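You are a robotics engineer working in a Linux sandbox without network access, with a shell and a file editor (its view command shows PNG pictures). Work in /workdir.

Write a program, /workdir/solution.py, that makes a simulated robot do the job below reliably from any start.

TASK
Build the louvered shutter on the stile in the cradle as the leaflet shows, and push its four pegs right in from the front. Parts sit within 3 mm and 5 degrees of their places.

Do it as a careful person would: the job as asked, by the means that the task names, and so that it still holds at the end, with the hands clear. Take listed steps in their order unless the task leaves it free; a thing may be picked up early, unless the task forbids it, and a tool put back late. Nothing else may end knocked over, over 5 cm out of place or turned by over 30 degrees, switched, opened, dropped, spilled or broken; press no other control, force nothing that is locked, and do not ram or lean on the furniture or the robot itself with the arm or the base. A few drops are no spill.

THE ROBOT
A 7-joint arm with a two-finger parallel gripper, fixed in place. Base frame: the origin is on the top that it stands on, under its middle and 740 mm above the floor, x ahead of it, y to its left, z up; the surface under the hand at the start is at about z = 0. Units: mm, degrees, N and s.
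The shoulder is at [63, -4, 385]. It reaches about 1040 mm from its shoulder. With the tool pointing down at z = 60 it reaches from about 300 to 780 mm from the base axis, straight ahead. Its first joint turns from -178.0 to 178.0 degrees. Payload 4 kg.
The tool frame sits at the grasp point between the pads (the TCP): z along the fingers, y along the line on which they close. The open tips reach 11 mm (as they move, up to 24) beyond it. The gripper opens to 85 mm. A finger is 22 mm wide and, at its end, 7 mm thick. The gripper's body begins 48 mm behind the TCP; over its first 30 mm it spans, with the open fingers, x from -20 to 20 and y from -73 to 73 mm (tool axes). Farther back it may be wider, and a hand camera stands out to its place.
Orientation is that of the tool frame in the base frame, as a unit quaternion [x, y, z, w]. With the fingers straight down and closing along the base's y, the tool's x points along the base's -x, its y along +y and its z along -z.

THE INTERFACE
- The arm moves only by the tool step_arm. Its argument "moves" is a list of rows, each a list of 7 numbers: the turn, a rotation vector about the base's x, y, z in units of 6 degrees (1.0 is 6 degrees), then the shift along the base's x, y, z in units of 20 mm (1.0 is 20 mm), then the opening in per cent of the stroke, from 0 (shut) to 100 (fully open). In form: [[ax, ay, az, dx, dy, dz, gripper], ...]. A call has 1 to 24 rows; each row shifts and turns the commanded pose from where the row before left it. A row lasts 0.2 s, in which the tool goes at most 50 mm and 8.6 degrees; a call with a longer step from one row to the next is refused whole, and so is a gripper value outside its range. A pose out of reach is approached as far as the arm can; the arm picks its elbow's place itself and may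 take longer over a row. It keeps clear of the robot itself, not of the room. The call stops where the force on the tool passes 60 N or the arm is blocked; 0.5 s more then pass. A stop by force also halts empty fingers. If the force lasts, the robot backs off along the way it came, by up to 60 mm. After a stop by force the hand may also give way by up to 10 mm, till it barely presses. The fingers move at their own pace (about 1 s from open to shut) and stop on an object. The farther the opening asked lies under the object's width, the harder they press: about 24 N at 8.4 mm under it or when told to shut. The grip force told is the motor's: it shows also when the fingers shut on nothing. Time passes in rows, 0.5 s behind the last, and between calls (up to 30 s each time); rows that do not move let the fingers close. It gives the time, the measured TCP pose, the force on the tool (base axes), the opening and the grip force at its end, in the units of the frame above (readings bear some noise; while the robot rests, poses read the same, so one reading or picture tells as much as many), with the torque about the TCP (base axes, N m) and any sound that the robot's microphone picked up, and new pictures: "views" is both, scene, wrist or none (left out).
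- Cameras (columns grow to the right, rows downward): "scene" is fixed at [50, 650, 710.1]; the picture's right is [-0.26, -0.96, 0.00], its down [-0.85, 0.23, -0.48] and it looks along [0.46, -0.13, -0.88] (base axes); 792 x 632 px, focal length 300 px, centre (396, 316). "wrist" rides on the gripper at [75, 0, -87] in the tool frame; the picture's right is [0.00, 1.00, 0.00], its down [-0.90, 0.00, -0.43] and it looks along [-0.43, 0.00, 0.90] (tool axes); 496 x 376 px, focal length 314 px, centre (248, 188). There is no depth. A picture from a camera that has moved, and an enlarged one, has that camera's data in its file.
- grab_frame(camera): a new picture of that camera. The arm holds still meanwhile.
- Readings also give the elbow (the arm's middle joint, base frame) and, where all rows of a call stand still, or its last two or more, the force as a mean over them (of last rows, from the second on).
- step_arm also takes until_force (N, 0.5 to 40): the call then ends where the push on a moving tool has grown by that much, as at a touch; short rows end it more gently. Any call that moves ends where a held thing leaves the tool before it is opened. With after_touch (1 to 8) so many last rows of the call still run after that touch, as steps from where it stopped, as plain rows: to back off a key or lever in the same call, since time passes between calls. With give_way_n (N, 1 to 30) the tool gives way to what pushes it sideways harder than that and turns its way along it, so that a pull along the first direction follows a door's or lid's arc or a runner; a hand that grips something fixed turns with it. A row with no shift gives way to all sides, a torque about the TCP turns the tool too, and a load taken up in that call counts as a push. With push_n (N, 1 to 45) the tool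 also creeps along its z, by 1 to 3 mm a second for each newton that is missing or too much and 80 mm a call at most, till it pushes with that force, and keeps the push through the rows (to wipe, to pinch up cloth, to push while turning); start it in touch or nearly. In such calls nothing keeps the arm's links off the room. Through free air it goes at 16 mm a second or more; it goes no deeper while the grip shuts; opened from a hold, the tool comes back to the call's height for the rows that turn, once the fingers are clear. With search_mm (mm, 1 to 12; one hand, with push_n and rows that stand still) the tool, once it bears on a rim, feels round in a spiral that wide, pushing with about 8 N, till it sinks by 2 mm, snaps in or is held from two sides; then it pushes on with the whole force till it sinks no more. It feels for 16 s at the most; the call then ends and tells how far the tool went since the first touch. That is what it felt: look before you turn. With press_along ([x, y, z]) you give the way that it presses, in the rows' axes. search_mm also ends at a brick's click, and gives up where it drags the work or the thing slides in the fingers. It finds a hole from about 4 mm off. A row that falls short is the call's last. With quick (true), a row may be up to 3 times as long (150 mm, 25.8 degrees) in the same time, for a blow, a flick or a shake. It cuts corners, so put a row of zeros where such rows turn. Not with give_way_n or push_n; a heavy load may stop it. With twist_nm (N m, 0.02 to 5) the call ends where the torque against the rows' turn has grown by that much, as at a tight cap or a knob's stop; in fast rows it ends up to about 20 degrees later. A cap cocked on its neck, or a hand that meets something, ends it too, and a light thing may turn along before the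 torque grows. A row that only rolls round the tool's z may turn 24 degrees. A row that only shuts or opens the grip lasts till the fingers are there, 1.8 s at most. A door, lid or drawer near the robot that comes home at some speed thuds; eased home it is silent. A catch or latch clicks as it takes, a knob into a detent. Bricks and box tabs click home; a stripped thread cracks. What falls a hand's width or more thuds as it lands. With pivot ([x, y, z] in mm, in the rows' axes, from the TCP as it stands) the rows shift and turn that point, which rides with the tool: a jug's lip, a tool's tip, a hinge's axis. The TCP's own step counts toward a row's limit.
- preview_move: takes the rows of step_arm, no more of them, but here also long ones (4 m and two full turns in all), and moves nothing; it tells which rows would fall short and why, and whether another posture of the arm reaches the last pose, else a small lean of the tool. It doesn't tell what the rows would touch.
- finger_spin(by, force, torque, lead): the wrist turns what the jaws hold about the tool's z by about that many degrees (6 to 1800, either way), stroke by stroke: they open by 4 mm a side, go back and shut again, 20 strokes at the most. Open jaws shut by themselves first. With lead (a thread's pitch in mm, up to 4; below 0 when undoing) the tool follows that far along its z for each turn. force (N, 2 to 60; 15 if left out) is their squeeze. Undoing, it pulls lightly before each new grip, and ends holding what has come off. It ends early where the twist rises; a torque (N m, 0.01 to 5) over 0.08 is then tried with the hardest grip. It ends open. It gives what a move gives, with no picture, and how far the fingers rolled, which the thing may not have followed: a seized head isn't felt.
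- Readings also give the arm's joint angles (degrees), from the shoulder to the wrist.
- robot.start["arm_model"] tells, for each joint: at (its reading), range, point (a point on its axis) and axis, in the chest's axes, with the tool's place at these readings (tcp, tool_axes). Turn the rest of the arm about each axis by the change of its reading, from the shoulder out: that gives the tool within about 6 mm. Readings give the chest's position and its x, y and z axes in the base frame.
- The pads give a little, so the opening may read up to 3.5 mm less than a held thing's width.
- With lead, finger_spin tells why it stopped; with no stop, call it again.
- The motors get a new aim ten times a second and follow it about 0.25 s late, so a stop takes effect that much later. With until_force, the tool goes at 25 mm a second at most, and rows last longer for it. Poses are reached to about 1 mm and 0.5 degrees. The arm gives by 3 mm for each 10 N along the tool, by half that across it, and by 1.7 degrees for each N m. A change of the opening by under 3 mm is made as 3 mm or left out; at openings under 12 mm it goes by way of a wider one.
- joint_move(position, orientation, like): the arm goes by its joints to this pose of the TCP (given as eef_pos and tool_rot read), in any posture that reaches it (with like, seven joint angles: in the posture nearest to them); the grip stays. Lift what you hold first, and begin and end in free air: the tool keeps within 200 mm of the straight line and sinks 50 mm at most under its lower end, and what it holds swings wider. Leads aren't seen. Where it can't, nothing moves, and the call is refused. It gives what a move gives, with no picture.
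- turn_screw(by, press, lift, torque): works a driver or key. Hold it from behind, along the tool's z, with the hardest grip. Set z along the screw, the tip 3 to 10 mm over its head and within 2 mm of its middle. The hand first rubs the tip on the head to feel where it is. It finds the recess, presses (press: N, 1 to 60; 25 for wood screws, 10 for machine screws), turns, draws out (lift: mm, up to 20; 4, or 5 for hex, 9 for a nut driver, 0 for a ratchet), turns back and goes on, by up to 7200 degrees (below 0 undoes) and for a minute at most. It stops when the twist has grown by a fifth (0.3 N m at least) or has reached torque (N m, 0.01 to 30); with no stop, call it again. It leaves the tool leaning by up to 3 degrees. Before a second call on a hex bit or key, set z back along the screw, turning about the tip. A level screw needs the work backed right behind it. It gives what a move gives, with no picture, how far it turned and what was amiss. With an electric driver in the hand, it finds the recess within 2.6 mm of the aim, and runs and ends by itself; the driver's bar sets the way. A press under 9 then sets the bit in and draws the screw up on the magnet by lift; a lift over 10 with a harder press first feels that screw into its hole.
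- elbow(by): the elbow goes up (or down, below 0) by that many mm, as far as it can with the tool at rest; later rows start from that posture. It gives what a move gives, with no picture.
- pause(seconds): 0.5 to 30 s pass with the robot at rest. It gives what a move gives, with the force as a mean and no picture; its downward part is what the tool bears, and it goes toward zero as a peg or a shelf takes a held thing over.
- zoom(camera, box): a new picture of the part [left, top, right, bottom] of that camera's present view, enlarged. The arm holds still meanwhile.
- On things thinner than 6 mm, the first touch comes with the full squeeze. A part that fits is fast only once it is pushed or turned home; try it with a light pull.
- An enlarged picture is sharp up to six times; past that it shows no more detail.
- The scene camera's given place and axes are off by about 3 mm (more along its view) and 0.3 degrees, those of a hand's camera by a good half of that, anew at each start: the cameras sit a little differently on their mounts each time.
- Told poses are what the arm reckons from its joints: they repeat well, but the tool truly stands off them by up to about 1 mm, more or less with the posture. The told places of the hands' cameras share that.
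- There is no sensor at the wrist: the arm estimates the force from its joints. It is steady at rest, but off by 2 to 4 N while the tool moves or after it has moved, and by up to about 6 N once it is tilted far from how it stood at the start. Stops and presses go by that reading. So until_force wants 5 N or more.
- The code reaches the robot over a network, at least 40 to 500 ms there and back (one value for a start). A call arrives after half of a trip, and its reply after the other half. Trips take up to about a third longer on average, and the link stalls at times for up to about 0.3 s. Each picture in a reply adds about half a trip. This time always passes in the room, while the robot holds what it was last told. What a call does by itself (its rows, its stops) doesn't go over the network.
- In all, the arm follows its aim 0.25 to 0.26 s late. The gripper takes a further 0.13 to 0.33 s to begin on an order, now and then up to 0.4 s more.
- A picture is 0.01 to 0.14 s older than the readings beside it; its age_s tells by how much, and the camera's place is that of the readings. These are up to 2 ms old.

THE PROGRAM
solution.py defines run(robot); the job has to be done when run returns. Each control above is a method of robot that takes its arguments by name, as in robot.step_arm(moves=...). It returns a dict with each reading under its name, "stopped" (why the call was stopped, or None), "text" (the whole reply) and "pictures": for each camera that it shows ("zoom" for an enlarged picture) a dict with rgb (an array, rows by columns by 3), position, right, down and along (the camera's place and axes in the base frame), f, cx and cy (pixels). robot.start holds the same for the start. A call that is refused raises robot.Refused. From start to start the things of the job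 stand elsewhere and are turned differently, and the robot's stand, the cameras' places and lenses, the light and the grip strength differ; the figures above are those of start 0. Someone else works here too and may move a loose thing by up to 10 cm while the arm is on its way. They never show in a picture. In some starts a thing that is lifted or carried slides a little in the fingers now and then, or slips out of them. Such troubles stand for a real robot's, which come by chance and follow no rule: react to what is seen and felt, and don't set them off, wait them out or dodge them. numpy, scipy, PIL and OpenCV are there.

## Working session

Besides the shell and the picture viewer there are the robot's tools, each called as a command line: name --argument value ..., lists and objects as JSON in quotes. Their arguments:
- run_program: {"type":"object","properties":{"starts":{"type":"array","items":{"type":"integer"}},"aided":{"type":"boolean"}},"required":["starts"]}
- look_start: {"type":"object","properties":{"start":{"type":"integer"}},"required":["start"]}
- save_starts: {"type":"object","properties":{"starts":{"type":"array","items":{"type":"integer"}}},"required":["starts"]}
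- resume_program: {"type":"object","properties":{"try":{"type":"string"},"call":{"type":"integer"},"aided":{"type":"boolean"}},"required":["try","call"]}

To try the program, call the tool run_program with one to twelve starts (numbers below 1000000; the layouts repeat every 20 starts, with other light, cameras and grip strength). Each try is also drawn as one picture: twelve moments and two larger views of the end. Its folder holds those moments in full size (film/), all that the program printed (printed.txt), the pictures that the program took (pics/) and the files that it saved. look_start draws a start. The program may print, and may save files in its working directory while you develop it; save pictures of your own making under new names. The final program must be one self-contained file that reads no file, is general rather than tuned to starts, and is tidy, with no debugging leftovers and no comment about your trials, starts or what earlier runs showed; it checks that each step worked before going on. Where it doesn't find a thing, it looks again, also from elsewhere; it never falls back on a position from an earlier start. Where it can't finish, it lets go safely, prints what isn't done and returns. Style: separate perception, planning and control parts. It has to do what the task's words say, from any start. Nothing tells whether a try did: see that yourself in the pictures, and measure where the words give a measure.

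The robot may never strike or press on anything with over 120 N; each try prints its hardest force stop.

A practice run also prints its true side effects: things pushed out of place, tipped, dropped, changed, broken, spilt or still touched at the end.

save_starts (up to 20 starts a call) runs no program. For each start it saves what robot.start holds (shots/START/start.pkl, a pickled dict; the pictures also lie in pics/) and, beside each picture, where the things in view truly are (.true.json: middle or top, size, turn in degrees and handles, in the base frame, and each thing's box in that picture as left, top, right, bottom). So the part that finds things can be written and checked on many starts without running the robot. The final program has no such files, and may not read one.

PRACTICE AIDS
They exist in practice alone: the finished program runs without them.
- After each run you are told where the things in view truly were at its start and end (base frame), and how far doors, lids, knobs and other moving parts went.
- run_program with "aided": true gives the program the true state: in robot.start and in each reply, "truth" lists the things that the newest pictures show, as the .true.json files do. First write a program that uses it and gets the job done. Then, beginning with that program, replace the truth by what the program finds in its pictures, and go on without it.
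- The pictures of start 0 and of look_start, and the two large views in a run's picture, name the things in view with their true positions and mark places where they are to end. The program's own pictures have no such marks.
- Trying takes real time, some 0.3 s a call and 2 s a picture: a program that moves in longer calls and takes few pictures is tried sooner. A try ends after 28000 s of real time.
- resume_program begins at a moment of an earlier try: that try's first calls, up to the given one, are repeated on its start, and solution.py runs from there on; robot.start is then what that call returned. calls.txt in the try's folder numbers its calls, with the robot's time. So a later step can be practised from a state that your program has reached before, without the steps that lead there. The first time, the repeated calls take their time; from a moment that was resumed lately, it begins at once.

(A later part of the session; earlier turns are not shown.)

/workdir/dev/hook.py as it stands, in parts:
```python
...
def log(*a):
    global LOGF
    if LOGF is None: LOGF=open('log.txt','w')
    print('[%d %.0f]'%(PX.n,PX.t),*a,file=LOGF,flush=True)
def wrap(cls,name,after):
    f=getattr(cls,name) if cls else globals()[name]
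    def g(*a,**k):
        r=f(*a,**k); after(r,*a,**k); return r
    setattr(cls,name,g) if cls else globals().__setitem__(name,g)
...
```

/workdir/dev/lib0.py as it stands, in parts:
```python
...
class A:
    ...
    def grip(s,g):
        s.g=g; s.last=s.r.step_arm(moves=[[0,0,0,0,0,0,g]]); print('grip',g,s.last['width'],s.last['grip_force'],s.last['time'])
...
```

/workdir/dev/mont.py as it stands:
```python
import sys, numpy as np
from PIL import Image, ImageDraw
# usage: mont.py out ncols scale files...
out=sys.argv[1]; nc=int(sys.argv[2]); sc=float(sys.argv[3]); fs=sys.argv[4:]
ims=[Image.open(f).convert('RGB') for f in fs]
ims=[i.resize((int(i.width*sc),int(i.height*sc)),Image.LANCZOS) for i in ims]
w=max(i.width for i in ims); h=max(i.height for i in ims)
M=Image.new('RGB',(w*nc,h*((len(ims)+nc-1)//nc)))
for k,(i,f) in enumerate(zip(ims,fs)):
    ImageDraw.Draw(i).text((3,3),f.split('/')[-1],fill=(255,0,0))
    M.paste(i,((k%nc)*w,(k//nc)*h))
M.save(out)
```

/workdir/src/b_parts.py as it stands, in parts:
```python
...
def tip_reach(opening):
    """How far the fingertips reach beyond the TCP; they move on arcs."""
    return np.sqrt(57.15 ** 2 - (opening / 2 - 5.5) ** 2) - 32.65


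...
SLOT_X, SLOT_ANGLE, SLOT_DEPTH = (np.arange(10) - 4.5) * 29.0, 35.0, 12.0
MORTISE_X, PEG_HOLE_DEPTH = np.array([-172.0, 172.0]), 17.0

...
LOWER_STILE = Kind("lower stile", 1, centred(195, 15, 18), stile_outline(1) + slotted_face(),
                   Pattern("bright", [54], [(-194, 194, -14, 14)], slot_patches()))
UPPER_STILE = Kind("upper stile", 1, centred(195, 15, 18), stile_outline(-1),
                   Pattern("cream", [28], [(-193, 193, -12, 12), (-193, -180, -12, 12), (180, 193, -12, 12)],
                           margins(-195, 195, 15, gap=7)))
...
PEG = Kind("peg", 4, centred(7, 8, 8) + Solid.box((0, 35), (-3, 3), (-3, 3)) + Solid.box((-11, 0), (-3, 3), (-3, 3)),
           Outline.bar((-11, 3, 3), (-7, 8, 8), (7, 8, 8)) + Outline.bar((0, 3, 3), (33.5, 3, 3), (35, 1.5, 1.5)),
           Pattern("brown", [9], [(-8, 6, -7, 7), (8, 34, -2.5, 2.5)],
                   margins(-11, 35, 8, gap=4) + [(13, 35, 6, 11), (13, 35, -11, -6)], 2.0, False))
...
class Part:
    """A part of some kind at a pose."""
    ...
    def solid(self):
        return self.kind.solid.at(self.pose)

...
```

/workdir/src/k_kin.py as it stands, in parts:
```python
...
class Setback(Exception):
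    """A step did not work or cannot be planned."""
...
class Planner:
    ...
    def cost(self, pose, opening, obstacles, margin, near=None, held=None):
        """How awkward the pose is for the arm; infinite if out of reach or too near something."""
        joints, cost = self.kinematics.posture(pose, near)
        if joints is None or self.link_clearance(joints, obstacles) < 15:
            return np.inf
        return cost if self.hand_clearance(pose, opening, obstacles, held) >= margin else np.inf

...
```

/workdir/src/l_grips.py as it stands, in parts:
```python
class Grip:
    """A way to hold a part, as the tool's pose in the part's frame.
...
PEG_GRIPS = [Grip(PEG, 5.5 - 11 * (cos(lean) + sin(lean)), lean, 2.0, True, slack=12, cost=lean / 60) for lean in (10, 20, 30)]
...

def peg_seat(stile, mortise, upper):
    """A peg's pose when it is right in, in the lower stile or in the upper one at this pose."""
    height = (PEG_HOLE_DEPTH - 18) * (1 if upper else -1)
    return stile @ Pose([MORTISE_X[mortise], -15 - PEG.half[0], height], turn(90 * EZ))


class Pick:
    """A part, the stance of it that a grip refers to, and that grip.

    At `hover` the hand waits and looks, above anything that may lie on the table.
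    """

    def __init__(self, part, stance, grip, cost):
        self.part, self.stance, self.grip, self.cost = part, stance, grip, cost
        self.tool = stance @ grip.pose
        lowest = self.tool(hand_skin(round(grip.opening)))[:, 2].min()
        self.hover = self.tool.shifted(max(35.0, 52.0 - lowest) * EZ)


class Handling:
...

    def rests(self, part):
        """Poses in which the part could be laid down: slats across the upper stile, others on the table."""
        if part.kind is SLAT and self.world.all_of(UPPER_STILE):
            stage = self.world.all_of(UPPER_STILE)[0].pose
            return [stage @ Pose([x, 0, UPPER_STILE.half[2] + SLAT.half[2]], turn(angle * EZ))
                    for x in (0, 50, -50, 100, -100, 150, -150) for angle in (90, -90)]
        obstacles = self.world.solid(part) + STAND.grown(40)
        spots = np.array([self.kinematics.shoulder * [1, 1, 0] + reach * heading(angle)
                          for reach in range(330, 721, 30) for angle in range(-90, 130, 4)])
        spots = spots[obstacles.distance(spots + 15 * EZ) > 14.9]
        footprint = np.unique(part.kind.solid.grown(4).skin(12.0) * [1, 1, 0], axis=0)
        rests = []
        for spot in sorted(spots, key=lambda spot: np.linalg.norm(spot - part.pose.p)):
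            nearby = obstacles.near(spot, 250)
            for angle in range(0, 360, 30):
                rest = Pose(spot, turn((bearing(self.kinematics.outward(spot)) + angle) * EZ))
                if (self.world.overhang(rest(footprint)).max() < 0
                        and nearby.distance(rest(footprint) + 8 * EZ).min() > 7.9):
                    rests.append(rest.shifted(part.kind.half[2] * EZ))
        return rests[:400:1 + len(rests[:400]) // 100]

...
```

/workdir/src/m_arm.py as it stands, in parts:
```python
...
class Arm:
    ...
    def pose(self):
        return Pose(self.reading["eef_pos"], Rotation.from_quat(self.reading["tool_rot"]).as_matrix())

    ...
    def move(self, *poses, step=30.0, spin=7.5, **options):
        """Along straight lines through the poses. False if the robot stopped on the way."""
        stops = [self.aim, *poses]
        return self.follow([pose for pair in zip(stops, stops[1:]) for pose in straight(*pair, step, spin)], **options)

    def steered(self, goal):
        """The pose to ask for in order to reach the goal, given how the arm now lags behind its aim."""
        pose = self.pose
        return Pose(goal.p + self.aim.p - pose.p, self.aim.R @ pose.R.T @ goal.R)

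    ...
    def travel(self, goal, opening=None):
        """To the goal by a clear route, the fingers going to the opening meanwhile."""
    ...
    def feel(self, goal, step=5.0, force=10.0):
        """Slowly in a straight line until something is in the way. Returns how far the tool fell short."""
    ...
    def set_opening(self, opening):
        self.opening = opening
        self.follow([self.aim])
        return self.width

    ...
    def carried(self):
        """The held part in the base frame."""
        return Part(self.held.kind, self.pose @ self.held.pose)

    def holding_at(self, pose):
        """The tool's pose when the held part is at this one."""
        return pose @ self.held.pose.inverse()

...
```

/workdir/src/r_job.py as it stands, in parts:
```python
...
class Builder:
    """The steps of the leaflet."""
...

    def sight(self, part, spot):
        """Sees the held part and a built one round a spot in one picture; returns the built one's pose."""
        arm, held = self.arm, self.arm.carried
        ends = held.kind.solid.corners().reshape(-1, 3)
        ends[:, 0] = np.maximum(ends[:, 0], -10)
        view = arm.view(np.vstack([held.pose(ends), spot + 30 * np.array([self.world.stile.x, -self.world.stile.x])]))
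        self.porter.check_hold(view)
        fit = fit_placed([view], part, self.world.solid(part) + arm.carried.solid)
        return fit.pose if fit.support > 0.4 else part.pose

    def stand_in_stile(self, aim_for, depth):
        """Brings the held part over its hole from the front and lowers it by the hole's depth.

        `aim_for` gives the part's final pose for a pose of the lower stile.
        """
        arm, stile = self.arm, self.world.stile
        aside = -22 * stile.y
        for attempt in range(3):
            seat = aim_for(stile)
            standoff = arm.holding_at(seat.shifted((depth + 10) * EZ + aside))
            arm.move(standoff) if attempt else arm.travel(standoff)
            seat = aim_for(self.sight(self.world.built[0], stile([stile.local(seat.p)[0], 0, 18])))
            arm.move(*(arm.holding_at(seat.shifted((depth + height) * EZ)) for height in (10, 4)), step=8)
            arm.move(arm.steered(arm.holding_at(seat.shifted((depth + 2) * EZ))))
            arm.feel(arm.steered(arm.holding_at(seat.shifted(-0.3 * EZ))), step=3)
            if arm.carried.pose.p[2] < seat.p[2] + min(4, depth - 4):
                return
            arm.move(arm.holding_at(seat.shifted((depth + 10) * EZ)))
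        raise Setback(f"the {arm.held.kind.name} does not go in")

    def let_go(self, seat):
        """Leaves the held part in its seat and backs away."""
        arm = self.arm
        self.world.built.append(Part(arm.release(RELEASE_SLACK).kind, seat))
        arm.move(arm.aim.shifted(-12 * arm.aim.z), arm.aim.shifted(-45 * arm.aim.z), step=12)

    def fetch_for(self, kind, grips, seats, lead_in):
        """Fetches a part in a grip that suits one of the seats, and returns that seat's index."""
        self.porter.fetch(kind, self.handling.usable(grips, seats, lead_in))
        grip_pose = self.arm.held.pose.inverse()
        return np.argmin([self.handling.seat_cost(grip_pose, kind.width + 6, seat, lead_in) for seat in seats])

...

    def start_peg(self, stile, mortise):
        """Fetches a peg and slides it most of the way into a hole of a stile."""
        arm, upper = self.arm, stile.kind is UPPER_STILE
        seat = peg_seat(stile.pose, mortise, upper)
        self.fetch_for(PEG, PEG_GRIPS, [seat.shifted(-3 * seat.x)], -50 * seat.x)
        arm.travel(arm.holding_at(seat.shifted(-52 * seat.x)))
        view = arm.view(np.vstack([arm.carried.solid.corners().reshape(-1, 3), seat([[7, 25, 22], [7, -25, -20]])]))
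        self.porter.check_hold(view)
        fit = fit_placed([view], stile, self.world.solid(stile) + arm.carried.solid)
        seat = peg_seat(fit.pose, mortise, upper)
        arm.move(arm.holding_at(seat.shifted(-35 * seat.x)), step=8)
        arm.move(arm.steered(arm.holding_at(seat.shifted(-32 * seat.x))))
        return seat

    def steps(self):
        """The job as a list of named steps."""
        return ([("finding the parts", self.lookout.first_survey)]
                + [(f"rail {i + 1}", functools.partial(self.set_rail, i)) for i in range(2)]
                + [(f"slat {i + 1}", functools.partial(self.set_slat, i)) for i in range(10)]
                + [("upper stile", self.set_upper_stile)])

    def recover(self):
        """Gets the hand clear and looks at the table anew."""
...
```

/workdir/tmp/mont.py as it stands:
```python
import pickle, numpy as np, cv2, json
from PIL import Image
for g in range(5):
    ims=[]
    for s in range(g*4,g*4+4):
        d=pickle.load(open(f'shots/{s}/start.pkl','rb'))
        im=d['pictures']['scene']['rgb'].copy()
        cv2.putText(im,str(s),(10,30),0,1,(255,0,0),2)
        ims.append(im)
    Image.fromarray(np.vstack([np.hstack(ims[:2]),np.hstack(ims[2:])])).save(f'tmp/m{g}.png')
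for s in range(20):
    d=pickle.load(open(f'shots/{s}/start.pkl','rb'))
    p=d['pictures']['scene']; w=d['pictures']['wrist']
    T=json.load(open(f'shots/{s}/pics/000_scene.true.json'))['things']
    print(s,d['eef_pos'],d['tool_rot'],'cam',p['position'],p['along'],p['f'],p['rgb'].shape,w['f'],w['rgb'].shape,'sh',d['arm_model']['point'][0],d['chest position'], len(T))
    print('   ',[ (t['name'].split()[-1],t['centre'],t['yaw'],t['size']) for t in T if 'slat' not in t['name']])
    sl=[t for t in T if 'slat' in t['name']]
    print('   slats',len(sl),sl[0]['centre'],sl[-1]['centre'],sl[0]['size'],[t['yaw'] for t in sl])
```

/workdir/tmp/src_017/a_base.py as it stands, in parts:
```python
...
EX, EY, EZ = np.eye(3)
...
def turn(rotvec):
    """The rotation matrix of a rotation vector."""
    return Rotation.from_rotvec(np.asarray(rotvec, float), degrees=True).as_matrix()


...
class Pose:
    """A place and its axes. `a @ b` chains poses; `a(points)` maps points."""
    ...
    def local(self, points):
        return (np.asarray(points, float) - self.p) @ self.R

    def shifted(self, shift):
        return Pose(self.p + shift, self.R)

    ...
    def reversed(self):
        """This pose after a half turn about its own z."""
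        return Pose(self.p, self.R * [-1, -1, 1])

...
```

```bash
cd /workdir/runs/021_start0 && grep -v ' jm \|travel' log.txt | cut -c1-200; python3 ../../dev/mont.py /workdir/tmp/m.png 4 0.8 f*held_peg.jpg f*built_*.jpg peg?_in.png peg?_left.png
```

```text
[345 740] ===== pegs
[350 750] fit lying peg [ 0.36 -0.46  0.  ] rv [ 0.    0.   -0.38] sup 0.97 n 83
[351 754] feel 0.3 err [ 0.6 -0.7  0.3] F [ 0.9 -0.6  2.1] T [0.02, -0.12, 0.03]
[352 756] opening 0 -> 16.0 grip 23.4
[360 771] fit held peg [-1.03 -0.41  1.22] rv [-0.19 -0.06 -0.24] sup 0.95 n 36
[360 771] fit built lower stile [0.19 0.01 0.28] rv [-0.  0.  0.] sup 1.00 n 16
[364 776] peg -26 [-26.4   0.1   0.3] F [ 1.3 -0.4  2. ]
[365 778] peg -20 [-20.2   0.1   0.3] F [ 0.7 -1.1  2.9]
[366 779] peg -14 [-14.    0.2   0.1] F [ 0.5 -1.5  1.7]
[367 780] peg -10 [-10.4  -0.    0.3] F [-0.7 -1.4  3. ]
[368 782] peg -7 [-7.2  0.2  0.1] F [-0.6 -1.1  2.6]
[369 783] peg -5 [-5.1 -0.2  0.1] F [-1.5 -0.8  2.6]
[370 784] peg -3 [-3.   0.2  0.3] F [-0.2  0.1  1. ]
[371 786] peg -1.5 [-2.1 -0.4  0.2] F [-1.4 -0.7  1.6]
[372 787] peg 0 [-1.2  0.2  0.4] F [-0.8  0.   1. ]
[373 788] peg 1.5 [-1.1  0.2  0.4] F [-3.1  1.1  0.6]
[374 789] peg 3 [-1.2  0.   0.6] F [-4.7 -0.3  0.2]
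[376 791] opening 21.0 -> 21.2 grip 0.0
[382 802] fit lying peg [ 0.38 -1.04  0.  ] rv [0.   0.   0.44] sup 0.92 n 79
[383 806] feel -0.3 err [-0.2  0.3  0.2] F [1.3 1.2 2.4] T [-0.11, 0.04, 0.22]
[384 808] opening 0 -> 16.0 grip 23.9
[391 819] fit held peg [-0.87 -0.42  0.9 ] rv [-0.25 -0.15 -0.22] sup 0.95 n 36
[391 819] fit built lower stile [ 0.01 -0.19  0.09] rv [-0. -0. -0.] sup 1.00 n 16
[395 825] peg -26 [-25.2  -0.4   0.1] F [-1.2  0.3  0.3]
[396 826] peg -20 [-19.4  -0.   -0.1] F [ 0.1 -2.1  0.3]
[397 828] peg -14 [-13.5  -0.5  -0.1] F [ 0.9 -0.6  2.6]
[398 830] peg -10 [-9.3 -0.4  0.1] F [-0.7  0.9  0.1]
[399 831] peg -7 [-6.6 -0.1  0.1] F [-0.7 -0.8  2.2]
[400 832] peg -5 [-4.4  0.3  0. ] F [-0.  -2.2  2.6]
[401 833] peg -3 [-2.5 -0.3 -0.2] F [-1.4 -1.4  1.2]
[402 834] peg -1.5 [-1.3 -0.2  0.2] F [-1.6  0.4  1.3]
[403 835] peg 0 [-1.1 -0.3  0.1] F [-3.8  0.6  1.6]
[404 836] peg 1.5 [-1.1 -0.3  0.1] F [-7.2  0.4  0.6]
[405 838] peg 3 [-1.1 -0.3  0.2] F [-8.5  0.9  0.5]
[407 840] opening 21.0 -> 21.2 grip 0.0
[413 849] fit lying peg [ 0.55 -0.04  0.  ] rv [0.  0.  0.1] sup 0.97 n 85
[414 853] feel -1.5 err [-0.5 -0.3  0.1] F [0.1 0.  0. ] T [-0.03, -0.02, 0.15]
[415 855] opening 0 -> 16.0 grip 24.3
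[421 866] fit held peg [ 0.22 -0.32  0.62] rv [-0.18  0.04 -0.05] sup 0.93 n 41
[421 866] fit built upper stile [ 0.17 -0.01  0.62] rv [-0.  0.  0.] sup 1.00 n 20
[425 872] peg -26 [-26.8  -0.4  -0.7] F [-1.  -0.5  1.6]
[426 873] peg -20 [-20.7  -0.2   0.4] F [-0.5  1.5  1.1]
[427 875] peg -14 [-17.8  -0.4   0.9] F [-4.4  0.9  4.2]
[428 876] peg -10 [-16.1  -0.6   1.5] F [-10.4   0.    6.3]
[429 878] peg -7 [-15.3  -0.4   1.9] F [-10.7   2.5   5.6]
[430 879] peg -5 [-5.1 -0.5 -0.3] F [-1.   0.6  1.6]
[431 880] peg -3 [-3.2 -0.1 -0.1] F [-1.   0.7  1.2]
[432 881] peg -1.5 [-1.6 -0.6 -0.3] F [ 0.1 -1.5  1.2]
[433 882] peg 0 [-0.7 -0.6 -0.2] F [ 0.3 -0.3  2.5]
[434 884] peg 1.5 [ 0.9 -0.5 -0. ] F [-0.1 -0.9  0.5]
[435 885] peg 3 [ 2.2 -0.5  0.2] F [-1.9  0.   1.9]
[437 887] opening 21.0 -> 21.2 grip 0.0
[443 903] fit lying peg [2.97 0.12 0.  ] rv [ 0.    0.   -0.33] sup 0.97 n 87
[444 907] feel 0.6 err [-0.1  0.4 -0.1] F [ 0.  -0.8  1.5] T [0.01, -0.07, 0.02]
[445 908] opening 0 -> 16.0 grip 23.7
[451 922] fit held peg [ 1.05 -0.99  2.44] rv [ 0.04 -2.69 -0.16] sup 0.91 n 41
[452 925] feel 2.7 err [0.1 0.5 2.3] F [ 0.5 -1.1  5.5] T [-0.15, 0.22, 0.0]
[453 927] opening 26.0 -> 26.0 grip 0.0
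[458 935] fit lying peg [-0.27 -0.25  0.  ] rv [0.   0.   0.21] sup 0.98 n 86
[459 939] feel 0.2 err [ 0.2 -0.4  0. ] F [-0.6 -1.4  0.5] T [0.27, -0.01, 0.09]
[460 941] opening 0 -> 16.0 grip 24.1
[463 946] fit held peg [ 0.16 -0.22  1.24] rv [-0.03  0.09 -0.11] sup 0.84 n 37
[463 946] fit built upper stile [ 0.07 -1.39  0.77] rv [-0.   -0.   -0.02] sup 1.00 n 20
[467 951] peg -26 [-26.8   0.2  -0.2] F [-0.1 -0.9  3.3]
[468 953] peg -20 [-20.2  -0.1   0.5] F [-1.4  0.9  5.5]
[469 954] peg -14 [-17.8  -0.3   0.9] F [-5.6  1.3  3.7]
[470 956] peg -10 [-16.4  -0.5   1.5] F [-9.7  0.   5.3]
[471 957] peg -7 [-15.2  -0.3   2.1] F [-11.    0.7   5.9]
[472 958] peg -5 [-5.7 -0.2 -0.4] F [-1.6  1.2  0.4]
[473 960] peg -3 [-3.5  0.1 -0. ] F [-1.2  0.1  1.2]
[474 961] peg -1.5 [-2.4 -0.   0.3] F [-2.6  1.1 -0.1]
[475 962] peg 0 [-1.3 -0.1  0.4] F [-3.5  0.9  3.8]
[476 963] peg 1.5 [-0.9 -0.   0.5] F [-2.  -1.   3.8]
[477 964] peg 3 [-0.1  0.1  0.5] F [-3.9 -0.8  3.9]
[479 967] opening 21.0 -> 21.2 grip 0.0
[481 969] PRINT calls 481 time 969.1
```

View /workdir/tmp/m.png

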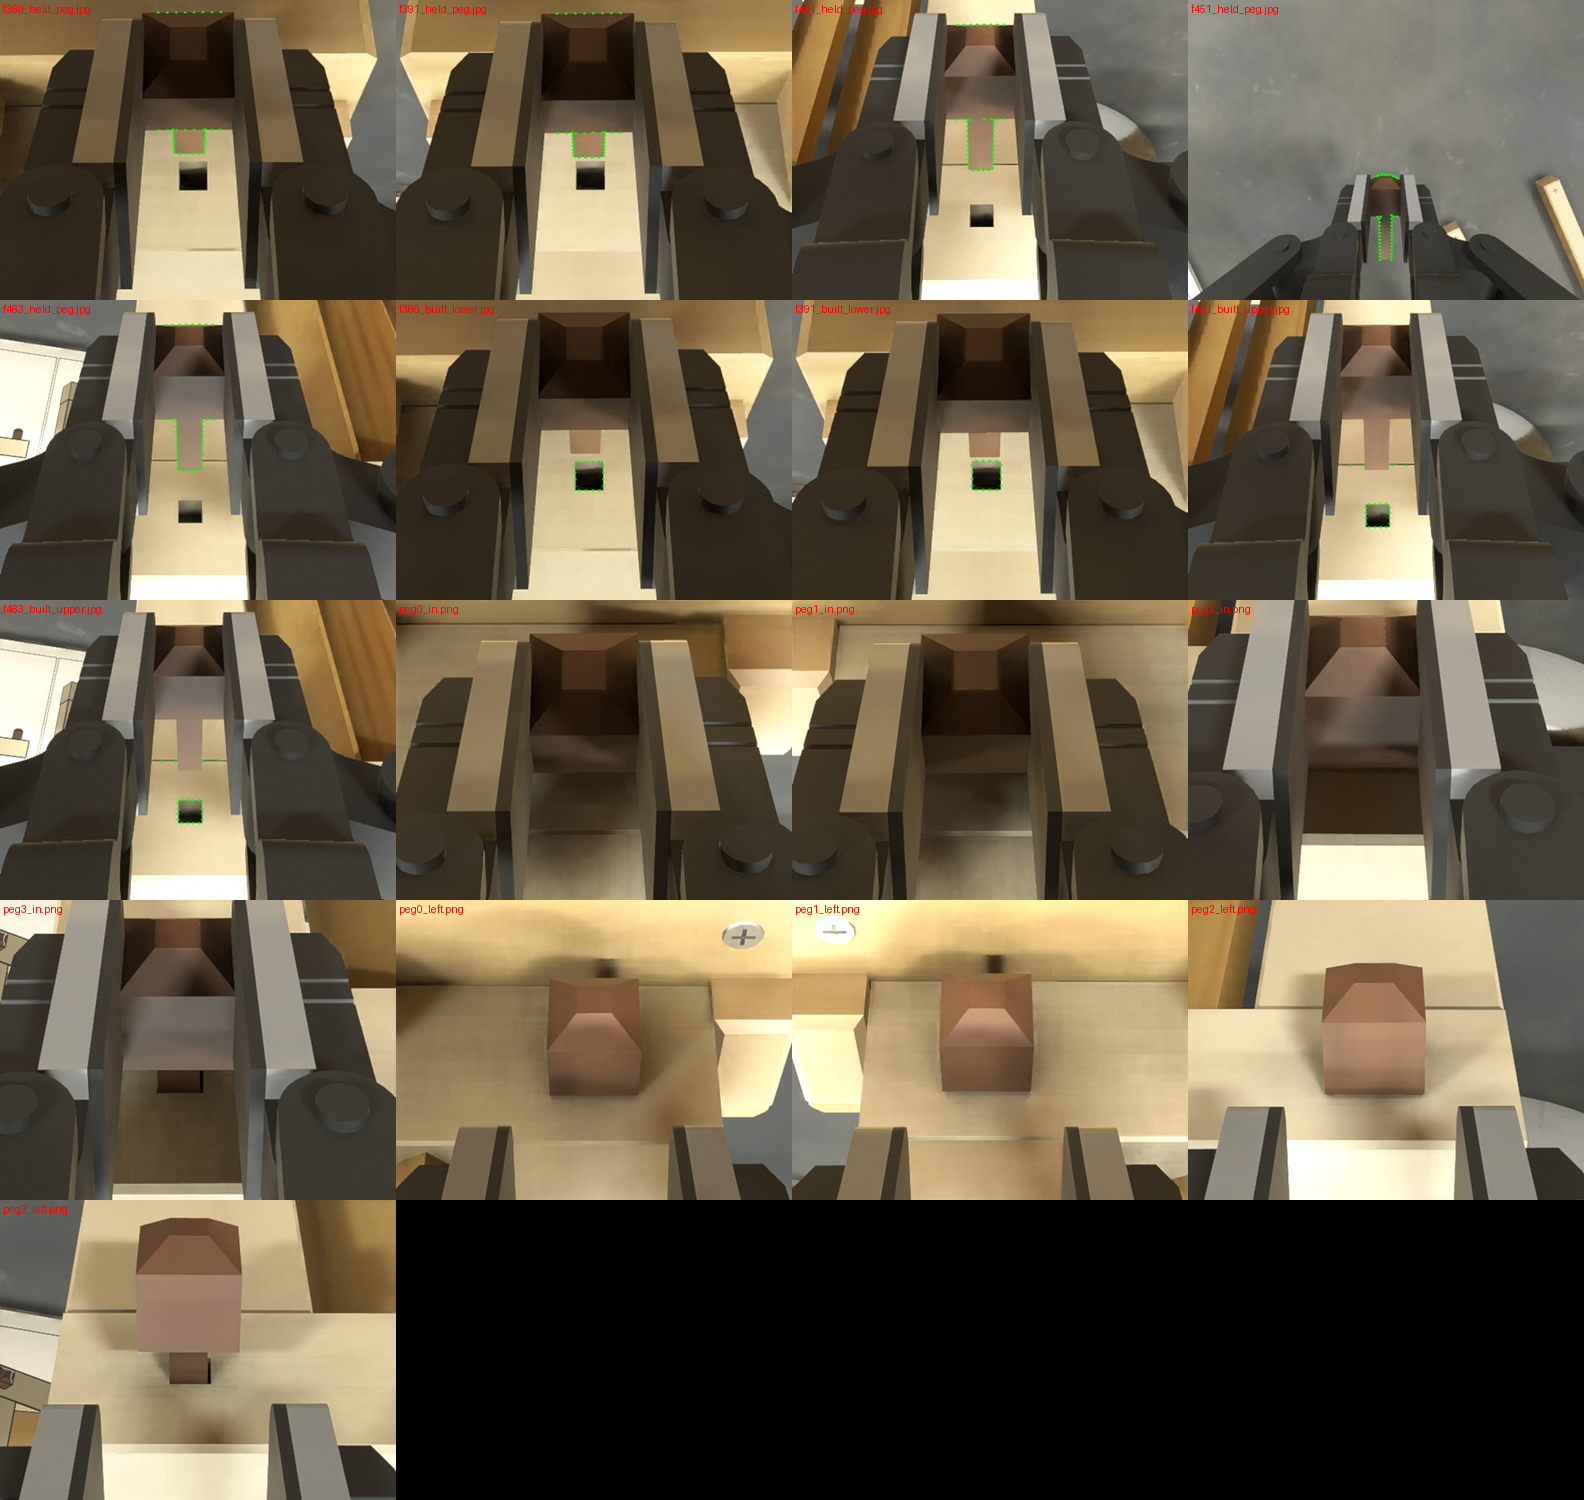

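```bash
cd /workdir && python3 - <<'EOF'
p='src/r_job.py'; s=open(p).read()
a=s.index('    def start_peg(self'); b=s.index('    def steps(self):')
s=s[:a]+'''    def slide_peg_in(self, stile, mortise):
        """Slides the held peg into a hole of a stile, as far as it goes with a light push.

        The shutter's top sways back under that push, which lifts the upper holes a little.
        """
        arm, seat = self.arm, peg_seat(stile, mortise)
        rise, least = (1.5, -9.0) if stile.kind is UPPER_STILE else (0.0, -6.0)
        for attempt, offset in enumerate(([0, 0, 0], [0, 0, 0.8], [0, 0.8, 0], [0, -0.8, 0], [0, 0, -0.8])):
            standoff = arm.holding_at(seat.shifted(-52 * seat.x))
            arm.move(standoff) if attempt else arm.travel(standoff)
            seen = self.sight(stile, seat(PEG.half[0] * EX), 25)
            seat = peg_seat(Part(stile.kind, seen), mortise)
            aim = seat @ Pose(offset)
            arm.move(arm.holding_at(aim.shifted(-35 * seat.x)), step=8)
            home = arm.steered(arm.holding_at(aim))
            arm.move(home.shifted(-31 * seat.x + 0.3 * rise * EZ))
            arm.feel(home.shifted(-17 * seat.x + rise * EZ), step=2.5, force=14)
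            arm.feel(home.shifted(0.5 * rise * EZ), step=2.5, force=14)
            if seat.local(arm.carried.pose.p)[0] > least:
                return seat
            arm.move(home.shifted(-35 * seat.x), step=8)
        raise Setback("the peg does not go in")

    def poke_peg(self, seat):
        """Pushes a lower peg with the shut fingertips; returns how far it still stands out."""
        arm = self.arm
        touch = self.handling.poke(seat)
        arm.travel(touch.shifted(-20 * seat.x), 0)
        arm.move(arm.aim)
        stands_out = arm.feel(arm.steered(touch.shifted(5 * seat.x)), step=3, force=14) - 5
        arm.move(touch.shifted(-20 * seat.x))
        return stands_out

    def pinch_peg(self, stile, mortise):
        """Pinches an upper peg and its stile together; returns how far the peg still stands out."""
        arm = self.arm
        tool = self.handling.pinch(stile, mortise)
        arm.travel(tool.shifted(45 * EZ), arm.STROKE)
        if arm.feel(tool) > 3:
            raise Setback("something is in the way of the fingers at the peg")
        width = arm.set_opening(0)
        arm.set_opening(arm.STROKE)
        arm.move(tool.shifted(45 * EZ))
        return width - UPPER_STILE.width - PEG_HEAD

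    def set_peg(self, kind, mortise):
        stile = next(part for part in self.world.built if part.kind is kind)
        seat = peg_seat(stile, mortise)
        self.fetch_for(PEG, PEG_GRIPS, [seat.shifted(-3 * seat.x)], -50 * seat.x)
        seat = self.slide_peg_in(stile, mortise)
        self.let_go(seat)
        for _ in range(3):
            stands_out = self.pinch_peg(stile, mortise) if kind is UPPER_STILE else self.poke_peg(seat)
            if abs(stands_out) < 1.8:
                return
        raise Setback(f"the peg stands out by {stands_out:.0f} mm")

'''+s[b:]
s=s.replace('''                + [("upper stile", self.set_upper_stile)])''','''                + [("upper stile", self.set_upper_stile)]
                + [(f"peg {i + 1}", functools.partial(self.set_peg, *hole))
                   for i, hole in enumerate(itertools.product((LOWER_STILE, UPPER_STILE), range(2)))])''')
s=s.replace('''    def sight(self, part, spot):''','''    def sight(self, part, spot, radius):''')
s=s.replace('''        ends[:, 0] = np.maximum(ends[:, 0], -10)
        view = arm.view(np.vstack([held.pose(ends), spot + 30 * np.array([self.world.stile.x, -self.world.stile.x])]))''','''        ends[:, 0] = np.maximum(ends[:, 0], -11)
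        around = np.array([[1, 0, 0.8], [-1, 0, -0.8]]) @ self.world.stile.R.T
        view = arm.view(np.vstack([held.pose(ends), spot + radius * around]))''')
s=s.replace("stile([stile.local(seat.p)[0], 0, 18])))","stile([stile.local(seat.p)[0], 0, 18]), 30))")
open(p,'w').write(s)
p='src/l_grips.py'; s=open(p).read()
a=s.index('def peg_seat('); b=s.index('class Pick:')
s=s[:a]+'''def peg_seat(stile, mortise):
    """A peg's pose when it is right in a hole of this stile."""
    height = (PEG_HOLE_DEPTH - 18) * (1 if stile.kind is UPPER_STILE else -1)
    return stile.pose @ Pose([MORTISE_X[mortise], -15 - PEG.half[0], height], turn(90 * EZ))


'''+s[b:]
s=s.replace('''    def rests(self, part):''','''    def _easiest(self, tools, opening, margin, without):
        obstacles = self.world.solid(*without)
        costs = [self.planner.cost(tool, opening, obstacles, margin) for tool in tools]
        if not np.isfinite(min(costs)):
            raise Setback("the peg is out of reach")
        return tools[np.argmin(costs)]

    def poke(self, seat):
        """The shut hand's pose when the edge of its fingertips touches the back of a seated peg."""
        edge = Pose([11, 0, -tip_reach(0)])
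        tools = [seat @ Pose([PEG.half[0] - PEG_HEAD, 0, 0], grip.pose.R) @ edge for grip in PEG_GRIPS]
        return self._easiest(tools, 0, -1.0, ())

    def pinch(self, stile, mortise):
        """The hand's pose for pinching an upper peg and its stile together."""
        spot = stile.pose @ Pose([MORTISE_X[mortise], -PEG_HEAD / 2, 0])
        tools = [side @ Grip(UPPER_STILE, 0, lean, 6.0).pose
                 for side in (spot, spot.reversed()) for lean in (0, 15, -15, 28, -28)]
        return self._easiest(tools, 85, 2.0, ())

    def rests(self, part):''')
open(p,'w').write(s)
p='src/b_parts.py'; s=open(p).read()
s=s.replace("MORTISE_X, PEG_HOLE_DEPTH = np.array([-172.0, 172.0]), 17.0","MORTISE_X, PEG_HOLE_DEPTH, PEG_HEAD = np.array([-172.0, 172.0]), 17.0, 18.0")
open(p,'w').write(s)
EOF
cat > tmp/t_peg.py <<'EOF'
Builder.attempt=lambda s,name,step: (step(),True)[1]
wrap(Builder,'poke_peg',lambda r,*a: log('poke',r)); wrap(Builder,'pinch_peg',lambda r,*a: log('pinch',r))
EOF
dev/build.sh "RESUME=('/workdir/runs/017_start2/ck_end.pkl','upper stile')" tmp/t_peg.py; grep -B7 -A2 'slipped\|left the tool' runs/01[67]_start*/log.txt | cut -c1-210 | cut -d/ -f2- | head -90
```

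```text
016_start1/log.txt-[56 154] travel [602. 275. 453.] err [0.4 0.2 0.2] q [22 27 -9 66  6 68 -4]
016_start1/log.txt-[58 156] travel [339. 252. 453.] err [ 0.  -0.5  0. ] q [ 25  -5 -15 106  -2  59   2]
016_start1/log.txt-[60 158] travel [365. -34. 453.] err [-0.  -1.  -0.1] q [  3 -16   7 114   3  61  -3]
016_start1/log.txt-[62 171] travel [715. 267.  72.] err [ 1.1 -0.9  1.1] q [  54   78   25   64   45   45 -120]
016_start1/log.txt-[63 171] fit lying rail [-0.4  -0.29  0.  ] rv [ 0.    0.   -0.22] sup 0.77 n 141
016_start1/log.txt-[64 175] feel True err [ 1.  -0.   1.2] F [-1.1 -0.6  0. ]
016_start1/log.txt-[65 177] opening 0 -> 44.9 grip 38.7
016_start1/log.txt:[66 178] STOP stopped in row 2: the held thing left the tool; the commanded pose is now the measured one F [-2.5, -0.7, -1.7]
016_start1/log.txt:[66 178] PRINT rail 1: the rail slipped out of the fingers
016_start1/log.txt-[69 188] travel [ 120. -261.  453.] err [ 1.1 -0.8 -0.4] q [-21 -28  29 118  24  70 -33]
016_start1/log.txt-[71 193] travel [602. 275. 453.] err [-0.  -1.  -0.3] q [24 27 -4 67  2 66 -1]
--
017_start1/log.txt-[57 123] feel 1.9 err [-0.4 -0.1  2. ] F [-0.1 -0.7  5.9]
017_start1/log.txt-[58 125] opening 50.0 -> 49.9 grip 0.1
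017_start1/log.txt-[59 126] ===== rail 2
017_start1/log.txt-[61 133] travel [664. 198.  72.] err [-2.  -0.1 -0.9] q [  56   76   30   71   35   48 -124]
017_start1/log.txt-[62 133] fit lying rail [-0.27  0.11  0.  ] rv [ 0.    0.   -0.02] sup 0.92 n 176
017_start1/log.txt-[63 137] feel 0.9 err [-1.6 -0.1  0.2] F [1.1 0.2 1.8]
017_start1/log.txt-[64 139] opening 0 -> 44.9 grip 38.4
017_start1/log.txt:[66 142] STOP stopped in row 6: the held thing left the tool; the commanded pose is now the measured one F [-0.5, -0.3, 0.2]
017_start1/log.txt:[66 142] PRINT rail 2: the rail slipped out of the fingers
017_start1/log.txt-[87 183] PRINT rail 2: no rail is to be seen
017_start1/log.txt-[108 229] PRINT rail 2: no rail is to be seen
--
017_start2/log.txt-[291 581] feel 6.8 err [0.3 1.4 7.1] F [-0.9  1.3  0.8]
017_start2/log.txt-[294 583] fit held slat [ 0.24  0.47 -0.25] rv [-0.16  0.01  0.09] sup 1.00 n 68
017_start2/log.txt-[294 583] fit built lower stile [ 0.93 -0.46  0.29] rv [-0.   -0.    0.07] sup 0.96 n 90
017_start2/log.txt-[297 588] STOP stopped in row 4: the force on the tool changed by as much as was asked; the commanded pose now lies on the row's line, as far along as the tool got F [0.0, 1.9, 0.1]
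017_start2/log.txt-[298 589] STOP stopped in row 3: the force on the tool changed by as much as was asked; the commanded pose now lies on the row's line, as far along as the tool got F [-0.6, 1.4, 0.4]
017_start2/log.txt-[298 589] feel 6.1 err [0.7 0.9 6.4] F [-0.6  1.4  0.4]
017_start2/log.txt-[299 590] PRINT slat 9: the slat does not go in
017_start2/log.txt:[307 604] STOP stopped in row 4: the held thing left the tool; the commanded pose is now the measured one F [0.2, -2.5, -0.3]
017_start2/log.txt-[307 604] SOUND heard: thud
017_start2/log.txt-[316 626] travel [440. 478. 452.] err [ 1.1 -0.9  0.7] q [ 43  28 -15  65   9  68  -5]
--
017_start2/log.txt-[330 657] fit held slat [ 0.04 -1.24  0.94] rv [ 0.3   0.39 -0.2 ] sup 0.98 n 91
017_start2/log.txt-[330 657] fit built upper stile [ 0.77  0.63 -0.21] rv [0.   0.   0.02] sup 1.00 n 93
017_start2/log.txt-[331 660] feel 0.2 err [0.5 0.6 0.3] F [ 0.1 -1.9  1.1]
017_start2/log.txt-[332 662] opening 42.0 -> 41.6 grip 0.1
017_start2/log.txt-[337 671] fit lying slat [-0.86  0.24  0.  ] rv [0.   0.   0.01] sup 1.00 n 123
017_start2/log.txt-[338 674] feel 0.1 err [0.2 0.3 0.3] F [ 2.8 -1.6  1.1]
017_start2/log.txt-[339 675] opening 0 -> 32.0 grip 43.0
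017_start2/log.txt:[341 678] STOP stopped in row 4: the held thing left the tool; the commanded pose is now the measured one F [2.3, -1.8, -0.7]
017_start2/log.txt:[341 678] PRINT slat 9: the slat slipped out of the fingers
017_start2/log.txt-[354 706] fit lying slat [ 4.61  0.5  -1.42] rv [-0.   -1.73  0.32] sup 0.67 n 83
017_start2/log.txt-[356 711] feel -0.4 err [-0.4 -0.2 -0.5] F [-0.7  3.8  1.6]
--
017_start3/log.txt-[347 758] fit held slat [-1.25  0.21  1.34] rv [-0.02 -0.26 -0.16] sup 1.00 n 51
017_start3/log.txt-[347 758] fit built upper stile [ 1.45 -0.73 -0.07] rv [0.   0.   0.08] sup 0.87 n 76
017_start3/log.txt-[348 761] feel 0.9 err [0.2 0.  0.4] F [-1.8 -1.4  4.1]
017_start3/log.txt-[349 763] opening 42.0 -> 41.5 grip 0.0
017_start3/log.txt-[354 773] fit lying slat [-1.44 -0.88  0.  ] rv [0.   0.   0.48] sup 1.00 n 123
017_start3/log.txt-[355 776] feel -0.1 err [-0.3  0.2 -0.8] F [-2.5 -3.4  0.5]
017_start3/log.txt-[356 778] opening 0 -> 31.9 grip 25.9
017_start3/log.txt:[359 784] STOP stopped in row 4: the held thing left the tool; the commanded pose is now the measured one F [-1.5, -3.7, -0.8]
017_start3/log.txt-[359 784] SOUND heard: thud
017_start3/log.txt:[359 784] PRINT slat 10: the slat slipped out of the fingers
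017_start3/log.txt-[365 798] travel [709. 243. 453.] err [-0.  -2.   1.2] q [  7  46 -43  40  34  82 -13]
017_start3/log.txt-[369 805] travel [473. -68. 453.] err [0.6 1.9 0.2] q [-47   2 -39 100   2  59  -2]
```

resume_program --try "017_start2" --call 401

```text
start 2: the program ran to its end; ended at 849 s after 27 calls; force stops 0; side effects: shutter stile1 is still touched; picture: runs/022_start2/film.png
truly, at the start (base frame, mm): upper shutter stile middle [245.0, -168.0, 18.0], turned -174.0 degrees; tenoned shutter rail middle [474.0, 578.0, 15.0], turned 86.0 degrees; tenoned shutter rail middle [436.0, 670.0, 15.0], turned 91.0 degrees; louver slat middle [400.0, -74.0, 12.0], turned 100.0 degrees; louver slat middle [470.0, -7.0, 15.0], turned 89.0 degrees; louver slat middle [489.0, 86.0, 15.0], turned 91.0 degrees; louver slat middle [470.0, 144.0, 15.0], turned 89.0 degrees; louver slat middle [478.0, 201.0, 15.0], turned 90.0 degrees; louver slat middle [478.0, 262.0, 15.0], turned 96.0 degrees; louver slat middle [483.0, 328.0, 15.0], turned 89.0 degrees; louver slat middle [475.0, 384.0, 15.0], turned 87.0 degrees; louver slat middle [484.0, 446.0, 15.0], turned 88.0 degrees; louver slat middle [475.0, 514.0, 15.0], turned 88.0 degrees; square walnut peg middle [270.0, 517.0, 8.0], turned 134.0 degrees; square walnut peg middle [357.0, 519.0, 8.0], turned 71.0 degrees; square walnut peg middle [234.0, 576.0, 8.0], turned 66.0 degrees
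truly, at the end (base frame, mm): upper shutter stile middle [314.0, 265.0, 223.0], turned -90.0 degrees; tenoned shutter rail middle [315.0, 432.0, 116.0], turned 90.0 degrees; tenoned shutter rail middle [315.0, 88.0, 116.0], turned 90.0 degrees; louver slat middle [316.0, 361.0, 116.0], turned 125.0 degrees; louver slat middle [315.0, 216.0, 116.0], turned -55.0 degrees; louver slat middle [315.0, 246.0, 116.0], turned -55.0 degrees; louver slat middle [315.0, 159.0, 116.0], turned -55.0 degrees; louver slat middle [315.0, 304.0, 116.0], turned -55.0 degrees; louver slat middle [315.0, 188.0, 116.0], turned -55.0 degrees; louver slat middle [315.0, 333.0, 116.0], turned -55.0 degrees; louver slat middle [315.0, 274.0, 116.0], turned -55.0 degrees; square walnut peg middle [357.0, 519.0, 8.0], turned 71.0 degrees; square walnut peg middle [191.0, 616.0, 8.0], turned -32.0 degrees; lower shutter stile middle [315.0, 260.0, 36.0], turned 90.0 degrees; leaflet middle [46.0, 504.0, 133.0], turned 76.0 degrees
Traceback (most recent call last):
  File "solution.py", line 1823, in run
    if not builder.attempt(name,step): print('FAILED at',name); break
           ~~~~~~~~~~~~~~~^^^^^^^^^^^
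  File "solution.py", line 1830, in <lambda>
    Builder.attempt=lambda s,name,step: (step(),True)[1]
                                         ~~~~^^
  File "solution.py", line 1633, in set_upper_stile
    raise Setback("the upper stile does not go on")
<run_path>.Setback: the upper stile does not go on

calls 428 time 848.4
```

```bash
cd /workdir/runs/022_start2 && grep -v ' jm \|travel' log.txt | cut -c1-200 | head -16; python3 ../../dev/mont.py /workdir/tmp/m.png 2 1.4 f*held_up*.jpg f*built_*.jpg
```

```text
[401 793] ===== upper stile
[411 813] fit lying upper stile [1.29 0.82 0.  ] rv [ 0.    0.   -0.08] sup 0.95 n 415
[412 816] feel 0.1 err [ 0.5 -0.5  0.1] F [0.2 1.3 0. ] T [0.03, -0.18, 0.24]
[413 817] opening 0 -> 30.0 grip 43.0
[416 823] fit held upper stile [-6.94 -0.27 -0.09] rv [ 0.04 -0.08  0.04] sup 1.00 n 121
[416 823] fit built rail [-0.29 -0.19 -0.35] rv [-0.02  0.    0.  ] sup 0.87 n 69
[418 826] fit held upper stile [ 1.18 -0.54  0.32] rv [ 0.24 -0.1  -0.02] sup 1.00 n 119
[418 826] fit built rail [-0.17  0.25  0.6 ] rv [-0.01  0.    0.  ] sup 0.86 n 76
[427 847] STOP stopped in row 4: the force on the tool changed by as much as was asked; the commanded pose now lies on the row's line, as far along as the tool got F [-1.9, 1.6, 1.8]
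[428 848] STOP stopped in row 3: the force on the tool changed by as much as was asked; the commanded pose now lies on the row's line, as far along as the tool got F [-2.1, 1.3, 1.9]
[428 848] feel 27.5 err [-1.5  0.2 27.6] F [-2.1  1.3  1.9] T [0.18, -0.38, 0.09]
[428 848] PRINT Traceback (most recent call last):
  File "solution.py", line 1823, in run
    if not builder.attempt(name,step): print('FAILED at',name); break
           ~~~~~~~~~~~~~~~^^^^^^^^^^^
  File "solution.py", line 1830, in <lambda>
```

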